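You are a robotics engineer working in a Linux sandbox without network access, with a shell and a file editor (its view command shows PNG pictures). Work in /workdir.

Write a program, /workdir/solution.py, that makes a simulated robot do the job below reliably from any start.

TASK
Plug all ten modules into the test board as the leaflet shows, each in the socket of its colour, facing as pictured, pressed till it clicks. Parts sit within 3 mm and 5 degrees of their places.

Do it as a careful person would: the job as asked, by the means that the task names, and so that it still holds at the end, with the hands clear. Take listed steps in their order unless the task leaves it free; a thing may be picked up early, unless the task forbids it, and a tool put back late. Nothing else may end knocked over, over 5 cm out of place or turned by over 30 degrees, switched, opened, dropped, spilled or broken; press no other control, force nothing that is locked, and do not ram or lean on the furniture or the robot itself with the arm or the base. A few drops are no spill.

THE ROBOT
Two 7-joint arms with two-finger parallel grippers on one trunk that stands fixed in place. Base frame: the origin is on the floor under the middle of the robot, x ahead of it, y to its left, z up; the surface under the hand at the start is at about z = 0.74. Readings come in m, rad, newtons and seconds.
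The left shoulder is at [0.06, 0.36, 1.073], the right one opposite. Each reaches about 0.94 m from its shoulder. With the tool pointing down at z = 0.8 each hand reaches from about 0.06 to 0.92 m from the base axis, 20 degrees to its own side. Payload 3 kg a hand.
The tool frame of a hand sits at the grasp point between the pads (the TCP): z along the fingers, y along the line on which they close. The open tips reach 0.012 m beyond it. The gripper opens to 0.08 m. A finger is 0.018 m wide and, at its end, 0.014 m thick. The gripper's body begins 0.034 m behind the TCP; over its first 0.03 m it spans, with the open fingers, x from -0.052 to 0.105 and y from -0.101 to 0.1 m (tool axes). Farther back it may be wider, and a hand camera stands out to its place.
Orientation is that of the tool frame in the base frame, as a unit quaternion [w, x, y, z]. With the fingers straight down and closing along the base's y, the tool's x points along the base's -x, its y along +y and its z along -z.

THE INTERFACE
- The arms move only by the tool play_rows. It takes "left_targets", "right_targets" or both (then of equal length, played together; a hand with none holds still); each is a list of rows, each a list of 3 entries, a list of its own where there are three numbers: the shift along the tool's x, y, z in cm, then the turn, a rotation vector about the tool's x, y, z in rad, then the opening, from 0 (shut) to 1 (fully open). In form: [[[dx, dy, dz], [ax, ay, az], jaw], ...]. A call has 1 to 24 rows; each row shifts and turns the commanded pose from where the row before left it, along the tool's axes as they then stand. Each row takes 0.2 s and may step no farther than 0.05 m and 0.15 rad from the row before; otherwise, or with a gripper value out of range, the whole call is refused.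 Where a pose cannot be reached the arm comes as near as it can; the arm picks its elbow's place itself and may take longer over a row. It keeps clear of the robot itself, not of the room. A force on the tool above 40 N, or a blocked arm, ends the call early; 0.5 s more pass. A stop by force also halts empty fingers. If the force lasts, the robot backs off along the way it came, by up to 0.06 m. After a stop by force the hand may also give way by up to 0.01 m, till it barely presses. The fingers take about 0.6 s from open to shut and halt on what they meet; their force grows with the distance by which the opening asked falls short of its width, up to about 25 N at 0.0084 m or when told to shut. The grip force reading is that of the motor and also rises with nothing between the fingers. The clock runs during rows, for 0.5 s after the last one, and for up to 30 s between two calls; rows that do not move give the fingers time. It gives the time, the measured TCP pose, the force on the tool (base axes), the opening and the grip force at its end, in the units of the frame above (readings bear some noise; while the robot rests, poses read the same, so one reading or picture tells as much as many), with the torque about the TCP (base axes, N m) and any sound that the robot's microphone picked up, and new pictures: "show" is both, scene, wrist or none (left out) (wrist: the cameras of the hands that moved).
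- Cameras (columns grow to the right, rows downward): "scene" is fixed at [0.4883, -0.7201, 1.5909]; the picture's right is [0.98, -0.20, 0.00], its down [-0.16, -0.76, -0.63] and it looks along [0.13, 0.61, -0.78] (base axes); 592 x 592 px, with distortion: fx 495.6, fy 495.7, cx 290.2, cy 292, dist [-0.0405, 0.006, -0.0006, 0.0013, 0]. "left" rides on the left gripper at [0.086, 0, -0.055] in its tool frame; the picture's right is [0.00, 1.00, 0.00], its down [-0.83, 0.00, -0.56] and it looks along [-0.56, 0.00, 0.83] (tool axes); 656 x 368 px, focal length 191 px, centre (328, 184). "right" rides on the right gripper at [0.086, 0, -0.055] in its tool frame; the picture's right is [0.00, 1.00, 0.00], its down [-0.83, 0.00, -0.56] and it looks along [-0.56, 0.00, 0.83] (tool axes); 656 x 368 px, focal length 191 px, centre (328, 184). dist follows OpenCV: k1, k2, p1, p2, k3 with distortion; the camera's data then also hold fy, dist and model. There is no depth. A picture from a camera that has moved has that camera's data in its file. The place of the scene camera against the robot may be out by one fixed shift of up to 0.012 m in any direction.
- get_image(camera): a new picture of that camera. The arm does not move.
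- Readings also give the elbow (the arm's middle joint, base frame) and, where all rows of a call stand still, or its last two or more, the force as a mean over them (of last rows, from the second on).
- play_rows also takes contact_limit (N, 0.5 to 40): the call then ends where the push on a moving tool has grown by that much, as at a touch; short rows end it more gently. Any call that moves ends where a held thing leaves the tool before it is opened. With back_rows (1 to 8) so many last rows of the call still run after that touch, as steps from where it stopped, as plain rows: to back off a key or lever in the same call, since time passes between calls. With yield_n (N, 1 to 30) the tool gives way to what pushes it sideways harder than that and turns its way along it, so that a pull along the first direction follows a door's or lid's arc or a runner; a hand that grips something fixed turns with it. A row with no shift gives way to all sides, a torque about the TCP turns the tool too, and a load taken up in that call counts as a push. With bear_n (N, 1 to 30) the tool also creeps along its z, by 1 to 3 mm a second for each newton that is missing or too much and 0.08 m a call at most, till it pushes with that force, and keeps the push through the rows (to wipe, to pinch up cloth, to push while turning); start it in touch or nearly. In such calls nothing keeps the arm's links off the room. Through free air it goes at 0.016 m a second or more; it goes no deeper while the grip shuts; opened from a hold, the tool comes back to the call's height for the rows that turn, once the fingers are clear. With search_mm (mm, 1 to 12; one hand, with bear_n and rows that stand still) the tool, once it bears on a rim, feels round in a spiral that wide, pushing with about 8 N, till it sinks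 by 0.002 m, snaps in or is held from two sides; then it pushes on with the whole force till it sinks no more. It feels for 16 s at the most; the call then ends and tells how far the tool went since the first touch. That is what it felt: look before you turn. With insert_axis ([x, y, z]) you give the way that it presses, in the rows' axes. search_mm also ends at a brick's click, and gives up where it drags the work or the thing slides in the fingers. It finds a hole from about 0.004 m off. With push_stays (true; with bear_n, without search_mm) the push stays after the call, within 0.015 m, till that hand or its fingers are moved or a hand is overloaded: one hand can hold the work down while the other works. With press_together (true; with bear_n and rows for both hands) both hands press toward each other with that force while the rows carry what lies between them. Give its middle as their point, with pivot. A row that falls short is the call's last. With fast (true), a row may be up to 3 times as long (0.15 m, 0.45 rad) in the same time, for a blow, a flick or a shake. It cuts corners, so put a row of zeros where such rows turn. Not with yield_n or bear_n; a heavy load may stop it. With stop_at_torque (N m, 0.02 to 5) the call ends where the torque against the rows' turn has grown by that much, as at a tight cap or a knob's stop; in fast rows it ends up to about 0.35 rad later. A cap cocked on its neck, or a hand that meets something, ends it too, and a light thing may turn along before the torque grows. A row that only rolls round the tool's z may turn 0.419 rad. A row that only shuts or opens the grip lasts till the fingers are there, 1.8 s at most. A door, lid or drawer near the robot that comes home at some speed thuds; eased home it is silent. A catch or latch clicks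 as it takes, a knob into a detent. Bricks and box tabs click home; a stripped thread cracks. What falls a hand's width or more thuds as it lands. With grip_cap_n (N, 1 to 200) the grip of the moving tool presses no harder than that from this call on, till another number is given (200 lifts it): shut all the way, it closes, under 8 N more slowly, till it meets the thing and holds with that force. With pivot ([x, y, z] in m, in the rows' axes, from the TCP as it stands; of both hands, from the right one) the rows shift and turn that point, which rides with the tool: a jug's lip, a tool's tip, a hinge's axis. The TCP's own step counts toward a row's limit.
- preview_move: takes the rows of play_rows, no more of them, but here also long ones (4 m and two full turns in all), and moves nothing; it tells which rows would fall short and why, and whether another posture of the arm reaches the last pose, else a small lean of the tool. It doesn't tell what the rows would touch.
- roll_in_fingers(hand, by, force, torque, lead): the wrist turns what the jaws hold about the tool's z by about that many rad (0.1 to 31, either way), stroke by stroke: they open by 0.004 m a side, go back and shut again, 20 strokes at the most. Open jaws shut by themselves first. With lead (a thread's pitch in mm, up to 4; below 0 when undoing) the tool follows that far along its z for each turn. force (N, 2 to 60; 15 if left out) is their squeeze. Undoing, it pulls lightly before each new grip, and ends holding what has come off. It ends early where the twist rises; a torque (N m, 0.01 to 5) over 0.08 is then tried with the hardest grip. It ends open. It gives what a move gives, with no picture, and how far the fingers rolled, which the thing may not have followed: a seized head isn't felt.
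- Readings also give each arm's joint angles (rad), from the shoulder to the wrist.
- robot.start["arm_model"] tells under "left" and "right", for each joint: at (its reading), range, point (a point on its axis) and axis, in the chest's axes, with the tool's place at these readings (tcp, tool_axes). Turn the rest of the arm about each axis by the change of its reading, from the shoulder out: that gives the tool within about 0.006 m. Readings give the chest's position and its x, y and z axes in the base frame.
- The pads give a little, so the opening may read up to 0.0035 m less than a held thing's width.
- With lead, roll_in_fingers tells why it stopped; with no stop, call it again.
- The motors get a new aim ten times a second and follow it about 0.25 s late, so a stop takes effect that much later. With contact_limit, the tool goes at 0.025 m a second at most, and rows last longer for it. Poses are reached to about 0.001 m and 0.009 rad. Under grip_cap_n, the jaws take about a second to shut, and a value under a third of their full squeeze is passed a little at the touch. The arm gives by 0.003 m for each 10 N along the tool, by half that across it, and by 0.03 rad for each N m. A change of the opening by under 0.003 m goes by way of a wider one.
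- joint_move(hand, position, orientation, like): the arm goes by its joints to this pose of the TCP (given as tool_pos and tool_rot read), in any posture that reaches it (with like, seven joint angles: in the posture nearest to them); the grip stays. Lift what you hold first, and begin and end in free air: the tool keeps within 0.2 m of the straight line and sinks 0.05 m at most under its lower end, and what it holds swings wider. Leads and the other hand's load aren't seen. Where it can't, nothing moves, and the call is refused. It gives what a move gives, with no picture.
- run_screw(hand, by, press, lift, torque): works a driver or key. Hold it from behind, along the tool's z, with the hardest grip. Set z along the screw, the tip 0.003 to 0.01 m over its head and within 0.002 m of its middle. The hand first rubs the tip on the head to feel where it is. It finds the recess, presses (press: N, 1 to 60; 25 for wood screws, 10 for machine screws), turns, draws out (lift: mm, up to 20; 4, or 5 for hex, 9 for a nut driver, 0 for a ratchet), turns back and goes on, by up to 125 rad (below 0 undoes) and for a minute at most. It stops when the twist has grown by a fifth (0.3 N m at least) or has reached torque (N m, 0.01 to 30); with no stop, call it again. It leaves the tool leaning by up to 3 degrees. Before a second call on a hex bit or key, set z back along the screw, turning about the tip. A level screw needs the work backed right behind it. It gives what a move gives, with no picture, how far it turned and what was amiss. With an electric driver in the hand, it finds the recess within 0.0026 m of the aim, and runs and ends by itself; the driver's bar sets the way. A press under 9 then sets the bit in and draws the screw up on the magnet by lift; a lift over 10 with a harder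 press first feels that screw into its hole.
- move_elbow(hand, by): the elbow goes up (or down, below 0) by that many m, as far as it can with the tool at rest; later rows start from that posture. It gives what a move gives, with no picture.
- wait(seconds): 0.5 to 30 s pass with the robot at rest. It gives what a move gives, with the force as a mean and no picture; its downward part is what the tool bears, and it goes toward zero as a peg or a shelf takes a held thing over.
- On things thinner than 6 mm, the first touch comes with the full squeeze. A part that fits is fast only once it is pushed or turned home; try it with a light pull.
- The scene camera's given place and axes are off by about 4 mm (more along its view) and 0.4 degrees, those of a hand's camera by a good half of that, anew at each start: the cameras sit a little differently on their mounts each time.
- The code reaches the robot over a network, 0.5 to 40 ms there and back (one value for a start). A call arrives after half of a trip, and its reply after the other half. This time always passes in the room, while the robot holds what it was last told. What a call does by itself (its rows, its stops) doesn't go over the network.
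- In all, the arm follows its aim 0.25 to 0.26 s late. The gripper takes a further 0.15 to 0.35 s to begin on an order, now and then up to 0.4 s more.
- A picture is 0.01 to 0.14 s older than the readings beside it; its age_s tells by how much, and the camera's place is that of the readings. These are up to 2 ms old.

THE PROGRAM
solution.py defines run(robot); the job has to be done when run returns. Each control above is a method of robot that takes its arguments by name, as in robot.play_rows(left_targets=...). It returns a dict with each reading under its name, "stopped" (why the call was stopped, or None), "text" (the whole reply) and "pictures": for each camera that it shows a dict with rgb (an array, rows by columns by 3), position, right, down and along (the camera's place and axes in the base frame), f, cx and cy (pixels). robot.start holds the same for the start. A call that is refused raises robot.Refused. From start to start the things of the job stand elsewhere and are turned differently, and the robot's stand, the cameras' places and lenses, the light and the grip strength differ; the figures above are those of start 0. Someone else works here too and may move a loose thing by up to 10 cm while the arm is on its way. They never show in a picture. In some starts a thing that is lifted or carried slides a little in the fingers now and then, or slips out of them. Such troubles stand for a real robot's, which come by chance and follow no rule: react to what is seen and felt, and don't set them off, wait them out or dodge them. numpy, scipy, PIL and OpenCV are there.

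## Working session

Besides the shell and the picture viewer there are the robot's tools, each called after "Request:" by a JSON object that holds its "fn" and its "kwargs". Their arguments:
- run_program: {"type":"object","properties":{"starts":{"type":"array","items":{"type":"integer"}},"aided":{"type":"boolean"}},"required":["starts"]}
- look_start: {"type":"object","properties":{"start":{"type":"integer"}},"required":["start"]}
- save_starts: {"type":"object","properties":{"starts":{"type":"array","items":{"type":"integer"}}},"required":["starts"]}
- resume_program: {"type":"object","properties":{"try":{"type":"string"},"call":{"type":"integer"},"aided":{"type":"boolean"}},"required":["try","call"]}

Start 0 reads:
t: 0.0
left_tool_pos: [0.5876, 0.1558, 0.9979]
left_tool_rot: [0.0, 0.0, 1.0, 0.0]
left_contact_force: [0.5, 0.6, 0.5]
left_torque: [-0.02, 0.0, 0.02]
left_gripper_width: 0.0801
left_gripper_force: 0.0
left_joint angles: [0.309, 0.134, 0.061, 2.098, -0.01, 0.911, 0.377]
left_elbow: [0.1766, 0.3164, 1.3753]
right_tool_pos: [0.618, -0.2892, 1.0033]
right_tool_rot: [0.0, 0.0, 1.0, 0.0]
right_contact_force: [0.0, 0.1, 0.1]
right_torque: [0.0, 0.02, 0.01]
right_gripper_width: 0.0797
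right_gripper_force: 0.1
right_joint angles: [0.098, 0.117, 0.03, 2.105, -0.003, 0.92, 0.129]
right_elbow: [0.1788, -0.3475, 1.3756]
chest position: [-0.0001, -0.0, 1.073]
chest axes: [[1.0, 0.0, 0.0], [0.0, 1.0, 0.0], [0.0, 0.0, 1.0]]
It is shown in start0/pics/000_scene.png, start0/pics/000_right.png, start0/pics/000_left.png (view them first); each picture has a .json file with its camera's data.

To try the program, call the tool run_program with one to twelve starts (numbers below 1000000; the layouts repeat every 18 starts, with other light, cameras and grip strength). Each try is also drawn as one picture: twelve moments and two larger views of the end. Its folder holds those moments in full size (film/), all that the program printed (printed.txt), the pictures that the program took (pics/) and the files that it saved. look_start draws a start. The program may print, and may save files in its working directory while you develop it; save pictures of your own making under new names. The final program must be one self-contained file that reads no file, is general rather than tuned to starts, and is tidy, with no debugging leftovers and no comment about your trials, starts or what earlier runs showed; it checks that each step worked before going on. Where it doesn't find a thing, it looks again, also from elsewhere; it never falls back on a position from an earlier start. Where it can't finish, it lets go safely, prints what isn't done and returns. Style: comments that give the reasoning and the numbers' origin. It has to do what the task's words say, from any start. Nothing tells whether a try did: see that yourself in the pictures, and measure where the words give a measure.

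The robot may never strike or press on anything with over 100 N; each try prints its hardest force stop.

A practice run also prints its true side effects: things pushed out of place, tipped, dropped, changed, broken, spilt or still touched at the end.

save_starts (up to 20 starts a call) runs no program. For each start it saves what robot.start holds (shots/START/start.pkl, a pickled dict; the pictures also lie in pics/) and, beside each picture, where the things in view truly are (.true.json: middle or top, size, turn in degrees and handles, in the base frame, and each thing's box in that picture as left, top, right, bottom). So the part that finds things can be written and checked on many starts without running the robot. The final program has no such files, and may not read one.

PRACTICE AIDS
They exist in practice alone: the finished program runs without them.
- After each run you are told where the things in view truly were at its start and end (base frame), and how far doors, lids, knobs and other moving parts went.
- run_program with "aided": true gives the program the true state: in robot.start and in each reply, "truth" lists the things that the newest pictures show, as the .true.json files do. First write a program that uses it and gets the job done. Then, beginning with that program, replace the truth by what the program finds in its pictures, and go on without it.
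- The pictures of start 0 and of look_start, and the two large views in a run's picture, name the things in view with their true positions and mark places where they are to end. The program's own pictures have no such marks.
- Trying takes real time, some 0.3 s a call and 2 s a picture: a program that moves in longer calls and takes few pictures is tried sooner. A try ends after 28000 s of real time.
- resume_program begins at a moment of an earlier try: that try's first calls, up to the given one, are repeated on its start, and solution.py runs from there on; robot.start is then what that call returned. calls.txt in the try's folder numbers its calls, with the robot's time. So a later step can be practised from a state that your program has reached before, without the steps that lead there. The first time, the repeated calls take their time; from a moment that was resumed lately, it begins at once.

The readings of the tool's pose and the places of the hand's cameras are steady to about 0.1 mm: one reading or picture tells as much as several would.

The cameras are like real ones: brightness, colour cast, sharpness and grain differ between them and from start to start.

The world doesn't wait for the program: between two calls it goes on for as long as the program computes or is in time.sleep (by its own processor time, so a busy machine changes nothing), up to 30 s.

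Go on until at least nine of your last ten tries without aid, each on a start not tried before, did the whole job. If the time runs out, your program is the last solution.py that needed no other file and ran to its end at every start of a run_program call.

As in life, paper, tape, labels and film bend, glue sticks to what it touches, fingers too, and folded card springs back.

```bash
cd /workdir; ls -laR . | head -50; cat start0/pics/*.json; nproc; free -g; python3 -c "import cv2, numpy, scipy; print(cv2.__version__, numpy.__version__, scipy.__version__)"
```

```text
.:
total 16
drwxr-xr-x  4 agent agent 4096 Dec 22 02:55 .
drwxr-xr-x 22 root  root  4096 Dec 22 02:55 ..
drwxr-xr-x  2 agent agent 4096 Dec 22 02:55 pics
drwxr-xr-x  3 agent agent 4096 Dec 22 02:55 start0

./pics:
total 8
drwxr-xr-x 2 agent agent 4096 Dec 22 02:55 .
drwxr-xr-x 4 agent agent 4096 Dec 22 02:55 ..

./start0:
total 12
drwxr-xr-x 3 agent agent 4096 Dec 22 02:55 .
drwxr-xr-x 4 agent agent 4096 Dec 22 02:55 ..
drwxr-xr-x 2 agent agent 4096 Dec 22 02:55 pics

./start0/pics:
total 1012
drwxr-xr-x 2 agent agent   4096 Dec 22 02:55 .
drwxr-xr-x 3 agent agent   4096 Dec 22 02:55 ..
-rw-r--r-- 1 agent agent    196 Jan  1  1970 000_left.json
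-rw-r--r-- 1 agent agent 286978 Jan  1  1970 000_left.png
-rw-r--r-- 1 agent agent    196 Jan  1  1970 000_right.json
-rw-r--r-- 1 agent agent 295931 Jan  1  1970 000_right.png
-rw-r--r-- 1 agent agent    274 Jan  1  1970 000_scene.json
-rw-r--r-- 1 agent agent 425078 Jan  1  1970 000_scene.png
{"position": [0.5016, 0.1553, 1.0525], "right": [0.0008, 1.0, -0.001], "down": [0.8281, -0.0001, 0.5607], "along": [0.5607, -0.0013, -0.8281], "f": 191.3, "cx": 328.0, "cy": 184.0, "age_s": 0.042}{"position": [0.5333, -0.2895, 1.0577], "right": [0.0009, 1.0, -0.0007], "down": [0.828, -0.0003, 0.5607], "along": [0.5607, -0.0011, -0.828], "f": 191.3, "cx": 328.0, "cy": 184.0, "age_s": 0.041}{"position": [0.4883, -0.7201, 1.5909], "right": [0.979, -0.2038, 0.0], "down": [-0.1586, -0.7618, -0.628], "along": [0.128, 0.6149, -0.7782], "f": 495.6, "cx": 290.2, "cy": 292.0, "fy": 495.7, "dist": [-0.0405, 0.006, -0.0006, 0.0013, 0], "model": "radial", "age_s": 0.045}2
               total        used        free      shared  buff/cache   available
Mem:               3           0           3           0           0           3
Swap:              0           0           0
4.12.0 2.3.5 1.16.1
```

View /workdir/start0/pics/000_scene.png

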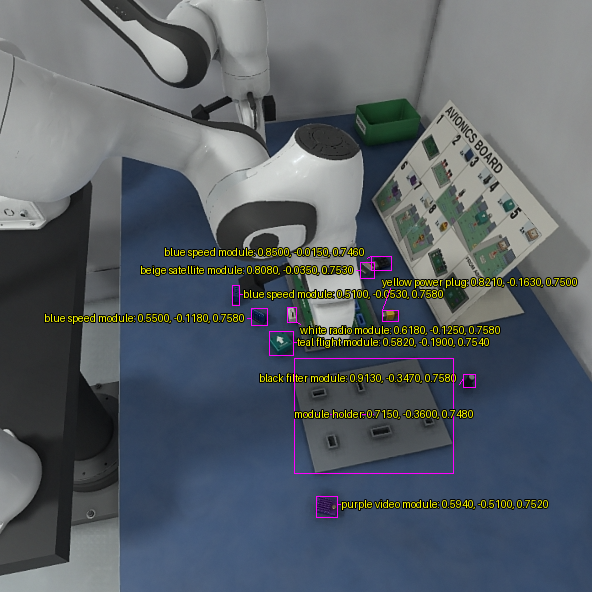

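View /workdir/start0/pics/000_right.png

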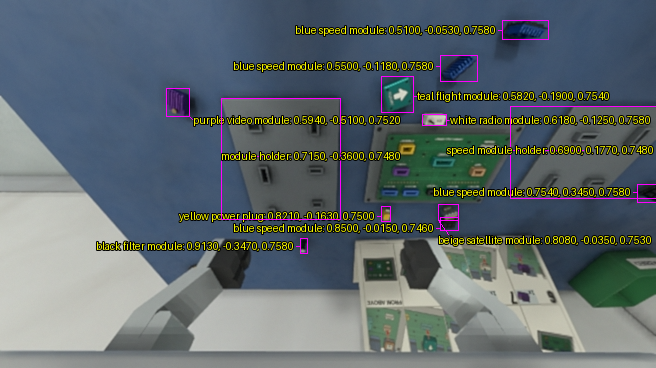

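View /workdir/start0/pics/000_left.png

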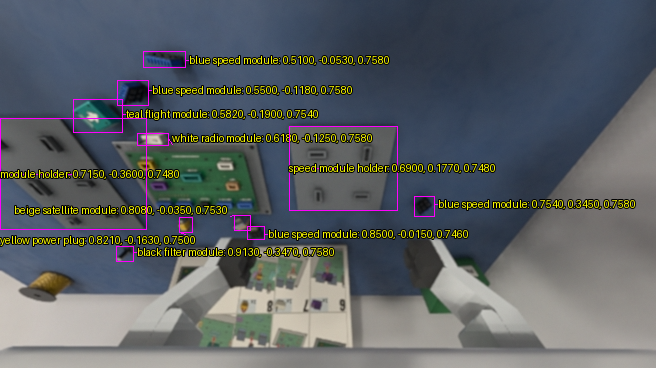

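Request:
{"fn": "save_starts", "kwargs": {"starts": [0,1,2,3,4,5,6,7,8,9,10,11,12,13,14,15,16,17]}}

```text
shots/0: start.pkl, pics/000_scene.true.json, pics/000_right.true.json, pics/000_left.true.json
shots/1: start.pkl, pics/000_scene.true.json, pics/000_right.true.json, pics/000_left.true.json
shots/2: start.pkl, pics/000_scene.true.json, pics/000_right.true.json, pics/000_left.true.json
shots/3: start.pkl, pics/000_scene.true.json, pics/000_right.true.json, pics/000_left.true.json
shots/4: start.pkl, pics/000_scene.true.json, pics/000_right.true.json, pics/000_left.true.json
shots/5: start.pkl, pics/000_scene.true.json, pics/000_right.true.json, pics/000_left.true.json
shots/6: start.pkl, pics/000_scene.true.json, pics/000_right.true.json, pics/000_left.true.json
shots/7: start.pkl, pics/000_scene.true.json, pics/000_right.true.json, pics/000_left.true.json
shots/8: start.pkl, pics/000_scene.true.json, pics/000_right.true.json, pics/000_left.true.json
shots/9: start.pkl, pics/000_scene.true.json, pics/000_right.true.json, pics/000_left.true.json
shots/10: start.pkl, pics/000_scene.true.json, pics/000_right.true.json, pics/000_left.true.json
shots/11: start.pkl, pics/000_scene.true.json, pics/000_right.true.json, pics/000_left.true.json
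shots/12: start.pkl, pics/000_scene.true.json, pics/000_right.true.json, pics/000_left.true.json
shots/13: start.pkl, pics/000_scene.true.json, pics/000_right.true.json, pics/000_left.true.json
shots/14: start.pkl, pics/000_scene.true.json, pics/000_right.true.json, pics/000_left.true.json
shots/15: start.pkl, pics/000_scene.true.json, pics/000_right.true.json, pics/000_left.true.json
shots/16: start.pkl, pics/000_scene.true.json, pics/000_right.true.json, pics/000_left.true.json
shots/17: start.pkl, pics/000_scene.true.json, pics/000_right.true.json, pics/000_left.true.json
```

Request:
{"fn": "look_start", "kwargs": {"start": 1}}

```text
t: 0.0
left_tool_pos: [0.5346, 0.2527, 1.0045]
left_tool_rot: [0.0, 0.0, 1.0, 0.0]
left_contact_force: [-0.3, -0.2, 0.4]
left_torque: [0.02, -0.01, 0.01]
left_gripper_width: 0.0801
left_gripper_force: 0.2
left_joint angles: [0.113, -0.098, 0.108, 2.367, 0.014, 0.873, 0.211]
left_elbow: [0.111, 0.3423, 1.3951]
right_tool_pos: [0.4926, -0.2409, 1.0705]
right_tool_rot: [0.0, 0.001, 1.0, 0.0]
right_contact_force: [0.5, -0.4, 0.6]
right_torque: [-0.04, 0.01, 0.02]
right_gripper_width: 0.0802
right_gripper_force: 0.1
right_joint angles: [0.124, -0.297, 0.138, 2.393, 0.047, 1.045, 0.232]
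right_elbow: [0.0449, -0.3512, 1.3994]
chest position: [0.0001, -0.0, 1.073]
chest axes: [[1.0, -0.0004, 0.0], [0.0004, 1.0, 0.0], [0.0, 0.0, 1.0]]
pictures: runs/002_start1/pics/000_scene.png, runs/002_start1/pics/000_right.png, runs/002_start1/pics/000_left.png
```

```bash
cd /workdir; cat shots/0/pics/000_scene.true.json; echo; cat shots/0/pics/000_left.true.json; echo; python3 -c "
import pickle
d=pickle.load(open('shots/0/start.pkl','rb'))
for k,v in d.items():
    if k=='pictures':
        for c,p in v.items(): print(c,{a:(b if a!='rgb' else b.shape) for a,b in p.items()})
    else: print(k,v)
"
```

```text
{"time_s": 0.0, "things": [{"name": "blue speed module", "centre": [0.754, 0.345, 0.758], "size": [0.03, 0.012, 0.036], "yaw": 143.0, "tilt": 0, "foot_top_z": [0.74, 0.776]}, {"name": "blue speed module", "centre": [0.51, -0.053, 0.758], "size": [0.03, 0.012, 0.036], "yaw": 80.0, "tilt": 0, "foot_top_z": [0.74, 0.776], "box": [232, 285, 239, 305]}, {"name": "blue speed module", "centre": [0.55, -0.118, 0.758], "size": [0.03, 0.012, 0.036], "yaw": -43.0, "tilt": 0, "foot_top_z": [0.74, 0.776], "box": [251, 308, 267, 325]}, {"name": "blue speed module", "centre": [0.85, -0.015, 0.746], "size": [0.03, 0.012, 0.036], "yaw": 99.0, "tilt": 90, "foot_top_z": [0.74, 0.752], "box": [371, 256, 391, 270]}, {"name": "teal flight module", "centre": [0.582, -0.19, 0.754], "size": [0.036, 0.036, 0.028], "yaw": 22.0, "tilt": 0, "foot_top_z": [0.74, 0.768], "box": [269, 331, 293, 355]}, {"name": "beige satellite module", "centre": [0.808, -0.035, 0.753], "size": [0.026, 0.026, 0.022], "yaw": -61.0, "tilt": 90, "foot_top_z": [0.74, 0.766], "box": [360, 262, 374, 278]}, {"name": "white radio module", "centre": [0.618, -0.125, 0.758], "size": [0.028, 0.014, 0.037], "yaw": -90.0,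 "tilt": 0, "foot_top_z": [0.74, 0.777], "box": [287, 307, 296, 322]}, {"name": "purple video module", "centre": [0.594, -0.51, 0.752], "size": [0.032, 0.022, 0.024], "yaw": -25.0, "tilt": 0, "foot_top_z": [0.74, 0.764], "box": [316, 496, 337, 517]}, {"name": "black filter module", "centre": [0.913, -0.347, 0.758], "size": [0.016, 0.014, 0.036], "yaw": 171.0, "tilt": 0, "foot_top_z": [0.74, 0.776], "box": [463, 374, 475, 387]}, {"name": "yellow power plug", "centre": [0.821, -0.163, 0.75], "size": [0.021, 0.012, 0.036], "yaw": 175.0, "tilt": 90, "foot_top_z": [0.74, 0.761], "box": [382, 310, 398, 321]}, {"name": "speed module holder", "centre": [0.69, 0.177, 0.748], "size": [0.175, 0.18, 0.016], "yaw": -90.0, "tilt": 0, "foot_top_z": [0.74, 0.756]}, {"name": "module holder", "centre": [0.715, -0.36, 0.748], "size": [0.18, 0.25, 0.016], "yaw": -90.0, "tilt": 0, "foot_top_z": [0.74, 0.756], "box": [294, 358, 453, 473]}]}
{"time_s": 0.0, "things": [{"name": "blue speed module", "centre": [0.754, 0.345, 0.758], "size": [0.03, 0.012, 0.036], "yaw": 143.0, "tilt": 0, "foot_top_z": [0.74, 0.776], "box": [414, 196, 434, 216]}, {"name": "blue speed module", "centre": [0.51, -0.053, 0.758], "size": [0.03, 0.012, 0.036], "yaw": 80.0, "tilt": 0, "foot_top_z": [0.74, 0.776], "box": [143, 51, 185, 67]}, {"name": "blue speed module", "centre": [0.55, -0.118, 0.758], "size": [0.03, 0.012, 0.036], "yaw": -43.0, "tilt": 0, "foot_top_z": [0.74, 0.776], "box": [117, 80, 148, 105]}, {"name": "blue speed module", "centre": [0.85, -0.015, 0.746], "size": [0.03, 0.012, 0.036], "yaw": 99.0, "tilt": 90, "foot_top_z": [0.74, 0.752], "box": [247, 226, 264, 239]}, {"name": "teal flight module", "centre": [0.582, -0.19, 0.754], "size": [0.036, 0.036, 0.028], "yaw": 22.0, "tilt": 0, "foot_top_z": [0.74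, 0.768], "box": [73, 99, 122, 132]}, {"name": "beige satellite module", "centre": [0.808, -0.035, 0.753], "size": [0.026, 0.026, 0.022], "yaw": -61.0, "tilt": 90, "foot_top_z": [0.74, 0.766], "box": [234, 215, 250, 230]}, {"name": "white radio module", "centre": [0.618, -0.125, 0.758], "size": [0.028, 0.014, 0.037], "yaw": -90.0, "tilt": 0, "foot_top_z": [0.74, 0.777], "box": [137, 133, 168, 145]}, {"name": "purple video module", "centre": [0.594, -0.51, 0.752], "size": [0.032, 0.022, 0.024], "yaw": -25.0, "tilt": 0, "foot_top_z": [0.74, 0.764]}, {"name": "black filter module", "centre": [0.913, -0.347, 0.758], "size": [0.016, 0.014, 0.036], "yaw": 171.0, "tilt": 0, "foot_top_z": [0.74, 0.776], "box": [116, 246, 133, 261]}, {"name": "yellow power plug", "centre": [0.821, -0.163, 0.75], "size": [0.021, 0.012, 0.036], "yaw": 175.0, "tilt": 90, "foot_top_z": [0.74, 0.761], "box": [179, 217, 192, 232]}, {"name": "speed module holder", "centre": [0.69, 0.177, 0.748], "size": [0.175, 0.18, 0.016], "yaw": -90.0, "tilt": 0, "foot_top_z": [0.74, 0.756], "box": [289, 126, 397, 210]}, {"name": "module holder", "centre": [0.715, -0.36, 0.748], "size": [0.18, 0.25, 0.016], "yaw": -90.0, "tilt": 0, "foot_top_z": [0.74, 0.756], "box": [0, 118, 146, 229]}]}
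stopped None
text t: 0.0
left_tool_pos: [0.5876, 0.1558, 0.9979]
left_tool_rot: [0.0, 0.0, 1.0, 0.0]
left_contact_force: [0.5, 0.6, 0.5]
left_torque: [-0.02, 0.0, 0.02]
left_gripper_width: 0.0801
left_gripper_force: 0.0
left_joint angles: [0.309, 0.134, 0.061, 2.098, -0.01, 0.911, 0.377]
left_elbow: [0.1766, 0.3164, 1.3753]
right_tool_pos: [0.618, -0.2892, 1.0033]
right_tool_rot: [0.0, 0.0, 1.0, 0.0]
right_contact_force: [0.0, 0.1, 0.1]
right_torque: [0.0, 0.02, 0.01]
right_gripper_width: 0.0797
right_gripper_force: 0.1
right_joint angles: [0.098, 0.117, 0.03, 2.105, -0.003, 0.92, 0.129]
right_elbow: [0.1788, -0.3475, 1.3756]
chest position: [-0.0001, -0.0, 1.073]
chest axes: [[1.0, 0.0, 0.0], [0.0, 1.0, 0.0], [0.0, 0.0, 1.0]]
t 0.0
left_tool_pos [0.5876, 0.1558, 0.9979]
left_tool_rot [0.0, 0.0, 1.0, 0.0]
left_contact_force [0.5, 0.6, 0.5]
left_torque [-0.02, 0.0, 0.02]
left_gripper_width 0.0801
left_gripper_force 0.0
left_joint angles [0.309, 0.134, 0.061, 2.098, -0.01, 0.911, 0.377]
left_elbow [0.1766, 0.3164, 1.3753]
right_tool_pos [0.618, -0.2892, 1.0033]
right_tool_rot [0.0, 0.0, 1.0, 0.0]
right_contact_force [0.0, 0.1, 0.1]
right_torque [0.0, 0.02, 0.01]
right_gripper_width 0.0797
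right_gripper_force 0.1
right_joint angles [0.098, 0.117, 0.03, 2.105, -0.003, 0.92, 0.129]
right_elbow [0.1788, -0.3475, 1.3756]
chest position [-0.0001, -0.0, 1.073]
chest axes [[1.0, 0.0, 0.0], [0.0, 1.0, 0.0], [0.0, 0.0, 1.0]]
scene {'position': array([ 0.4883, -0.7201,  1.5909]), 'right': array([ 0.979 , -0.2038,  0.    ]), 'down': array([-0.1586, -0.7618, -0.628 ]), 'along': array([ 0.128 ,  0.6149, -0.7782]), 'f': 495.6, 'cx': 290.2, 'cy': 292.0, 'fy': 495.7, 'dist': array([-0.0405,  0.006 , -0.0006,  0.0013,  0.    ]), 'model': 'radial', 'age_s': 0.045, 'rgb': (592, 592, 3)}
right {'position': array([ 0.5333, -0.2895,  1.0577]), 'right': array([ 9.e-04,  1.e+00, -7.e-04]), 'down': array([ 8.280e-01, -3.000e-04,  5.607e-01]), 'along': array([ 0.5607, -0.0011, -0.828 ]), 'f': 191.3, 'cx': 328.0, 'cy': 184.0, 'age_s': 0.041, 'rgb': (368, 656, 3)}
left {'position': array([0.5016, 0.1553, 1.0525]), 'right': array([ 8.e-04,  1.e+00, -1.e-03]), 'down': array([ 8.281e-01, -1.000e-04,  5.607e-01]), 'along': array([ 0.5607, -0.0013, -0.8281]), 'f': 191.3, 'cx': 328.0, 'cy': 184.0, 'age_s': 0.042, 'rgb': (368, 656, 3)}
arm_model {'left': {'at': [0.30927, 0.13387, 0.06161, 2.09719, -0.0103, 0.91106, 0.37664], 'range': [[-2.86234, 2.86234], [-1.72788, 1.72788], [-2.86234, 2.86234], [0.10472, 3.03687], [-2.86234, 2.86234], [-0.57596, 3.12414], [-3.64774, 2.07694]], 'point': [[0.06, 0.36, 0.0], [0.06, 0.36, 0.0], [0.1002, 0.3472, 0.3132], [0.1763, 0.3175, 0.3022], [0.5058, 0.1881, 0.132], [0.5058, 0.1881, 0.132], [0.5876, 0.1557, 0.025]], 'axis': [[0.0, 0.0, -1.0], [0.3043, 0.9526, 0.0], [-0.1271, 0.0406, -0.9911], [0.3619, 0.9322, -0.0082], [-0.7347, 0.2906, 0.613], [0.3678, 0.9299, 0.0], [0.0001, 0.0, 1.0]], 'slides': [False, False, False, False, False, False, False], 'tcp':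 [0.5876, 0.1557, -0.075], 'tool_axes': [[-1.0, 0.0, 0.0001], [0.0, 1.0, 0.0], [-0.0001, 0.0, -1.0]]}, 'right': {'at': [0.09774, 0.11729, 0.0295, 2.10399, -0.00436, 0.92049, 0.1295], 'range': [[-2.86234, 2.86234], [-1.72788, 1.72788], [-2.86234, 2.86234], [0.10472, 3.03687], [-2.86234, 2.86234], [-0.57596, 3.12414], [-3.64774, 2.07694]], 'point': [[0.06, -0.36, 0.0], [0.06, -0.36, 0.0], [0.0968, -0.3564, 0.3138], [0.1781, -0.346, 0.3042], [0.5307, -0.3004, 0.1373], [0.5307, -0.3004, 0.1373], [0.6179, -0.289, 0.0303]], 'axis': [[0.0, 0.0, 1.0], [-0.0975, 0.9952, 0.0], [0.1164, 0.0114, 0.9931], [-0.1267, 0.9919, 0.0035], [0.7892, 0.1029, -0.6055], [-0.1293, 0.9916, 0.0], [0.0, 0.0, -1.0]], 'slides': [False, False, False, False, False, False, False], 'tcp': [0.6179, -0.289, -0.0697], 'tool_axes': [[-1.0, -0.0001, 0.0], [-0.0001, 1.0, 0.0], [0.0, 0.0, -1.0]]}}
```

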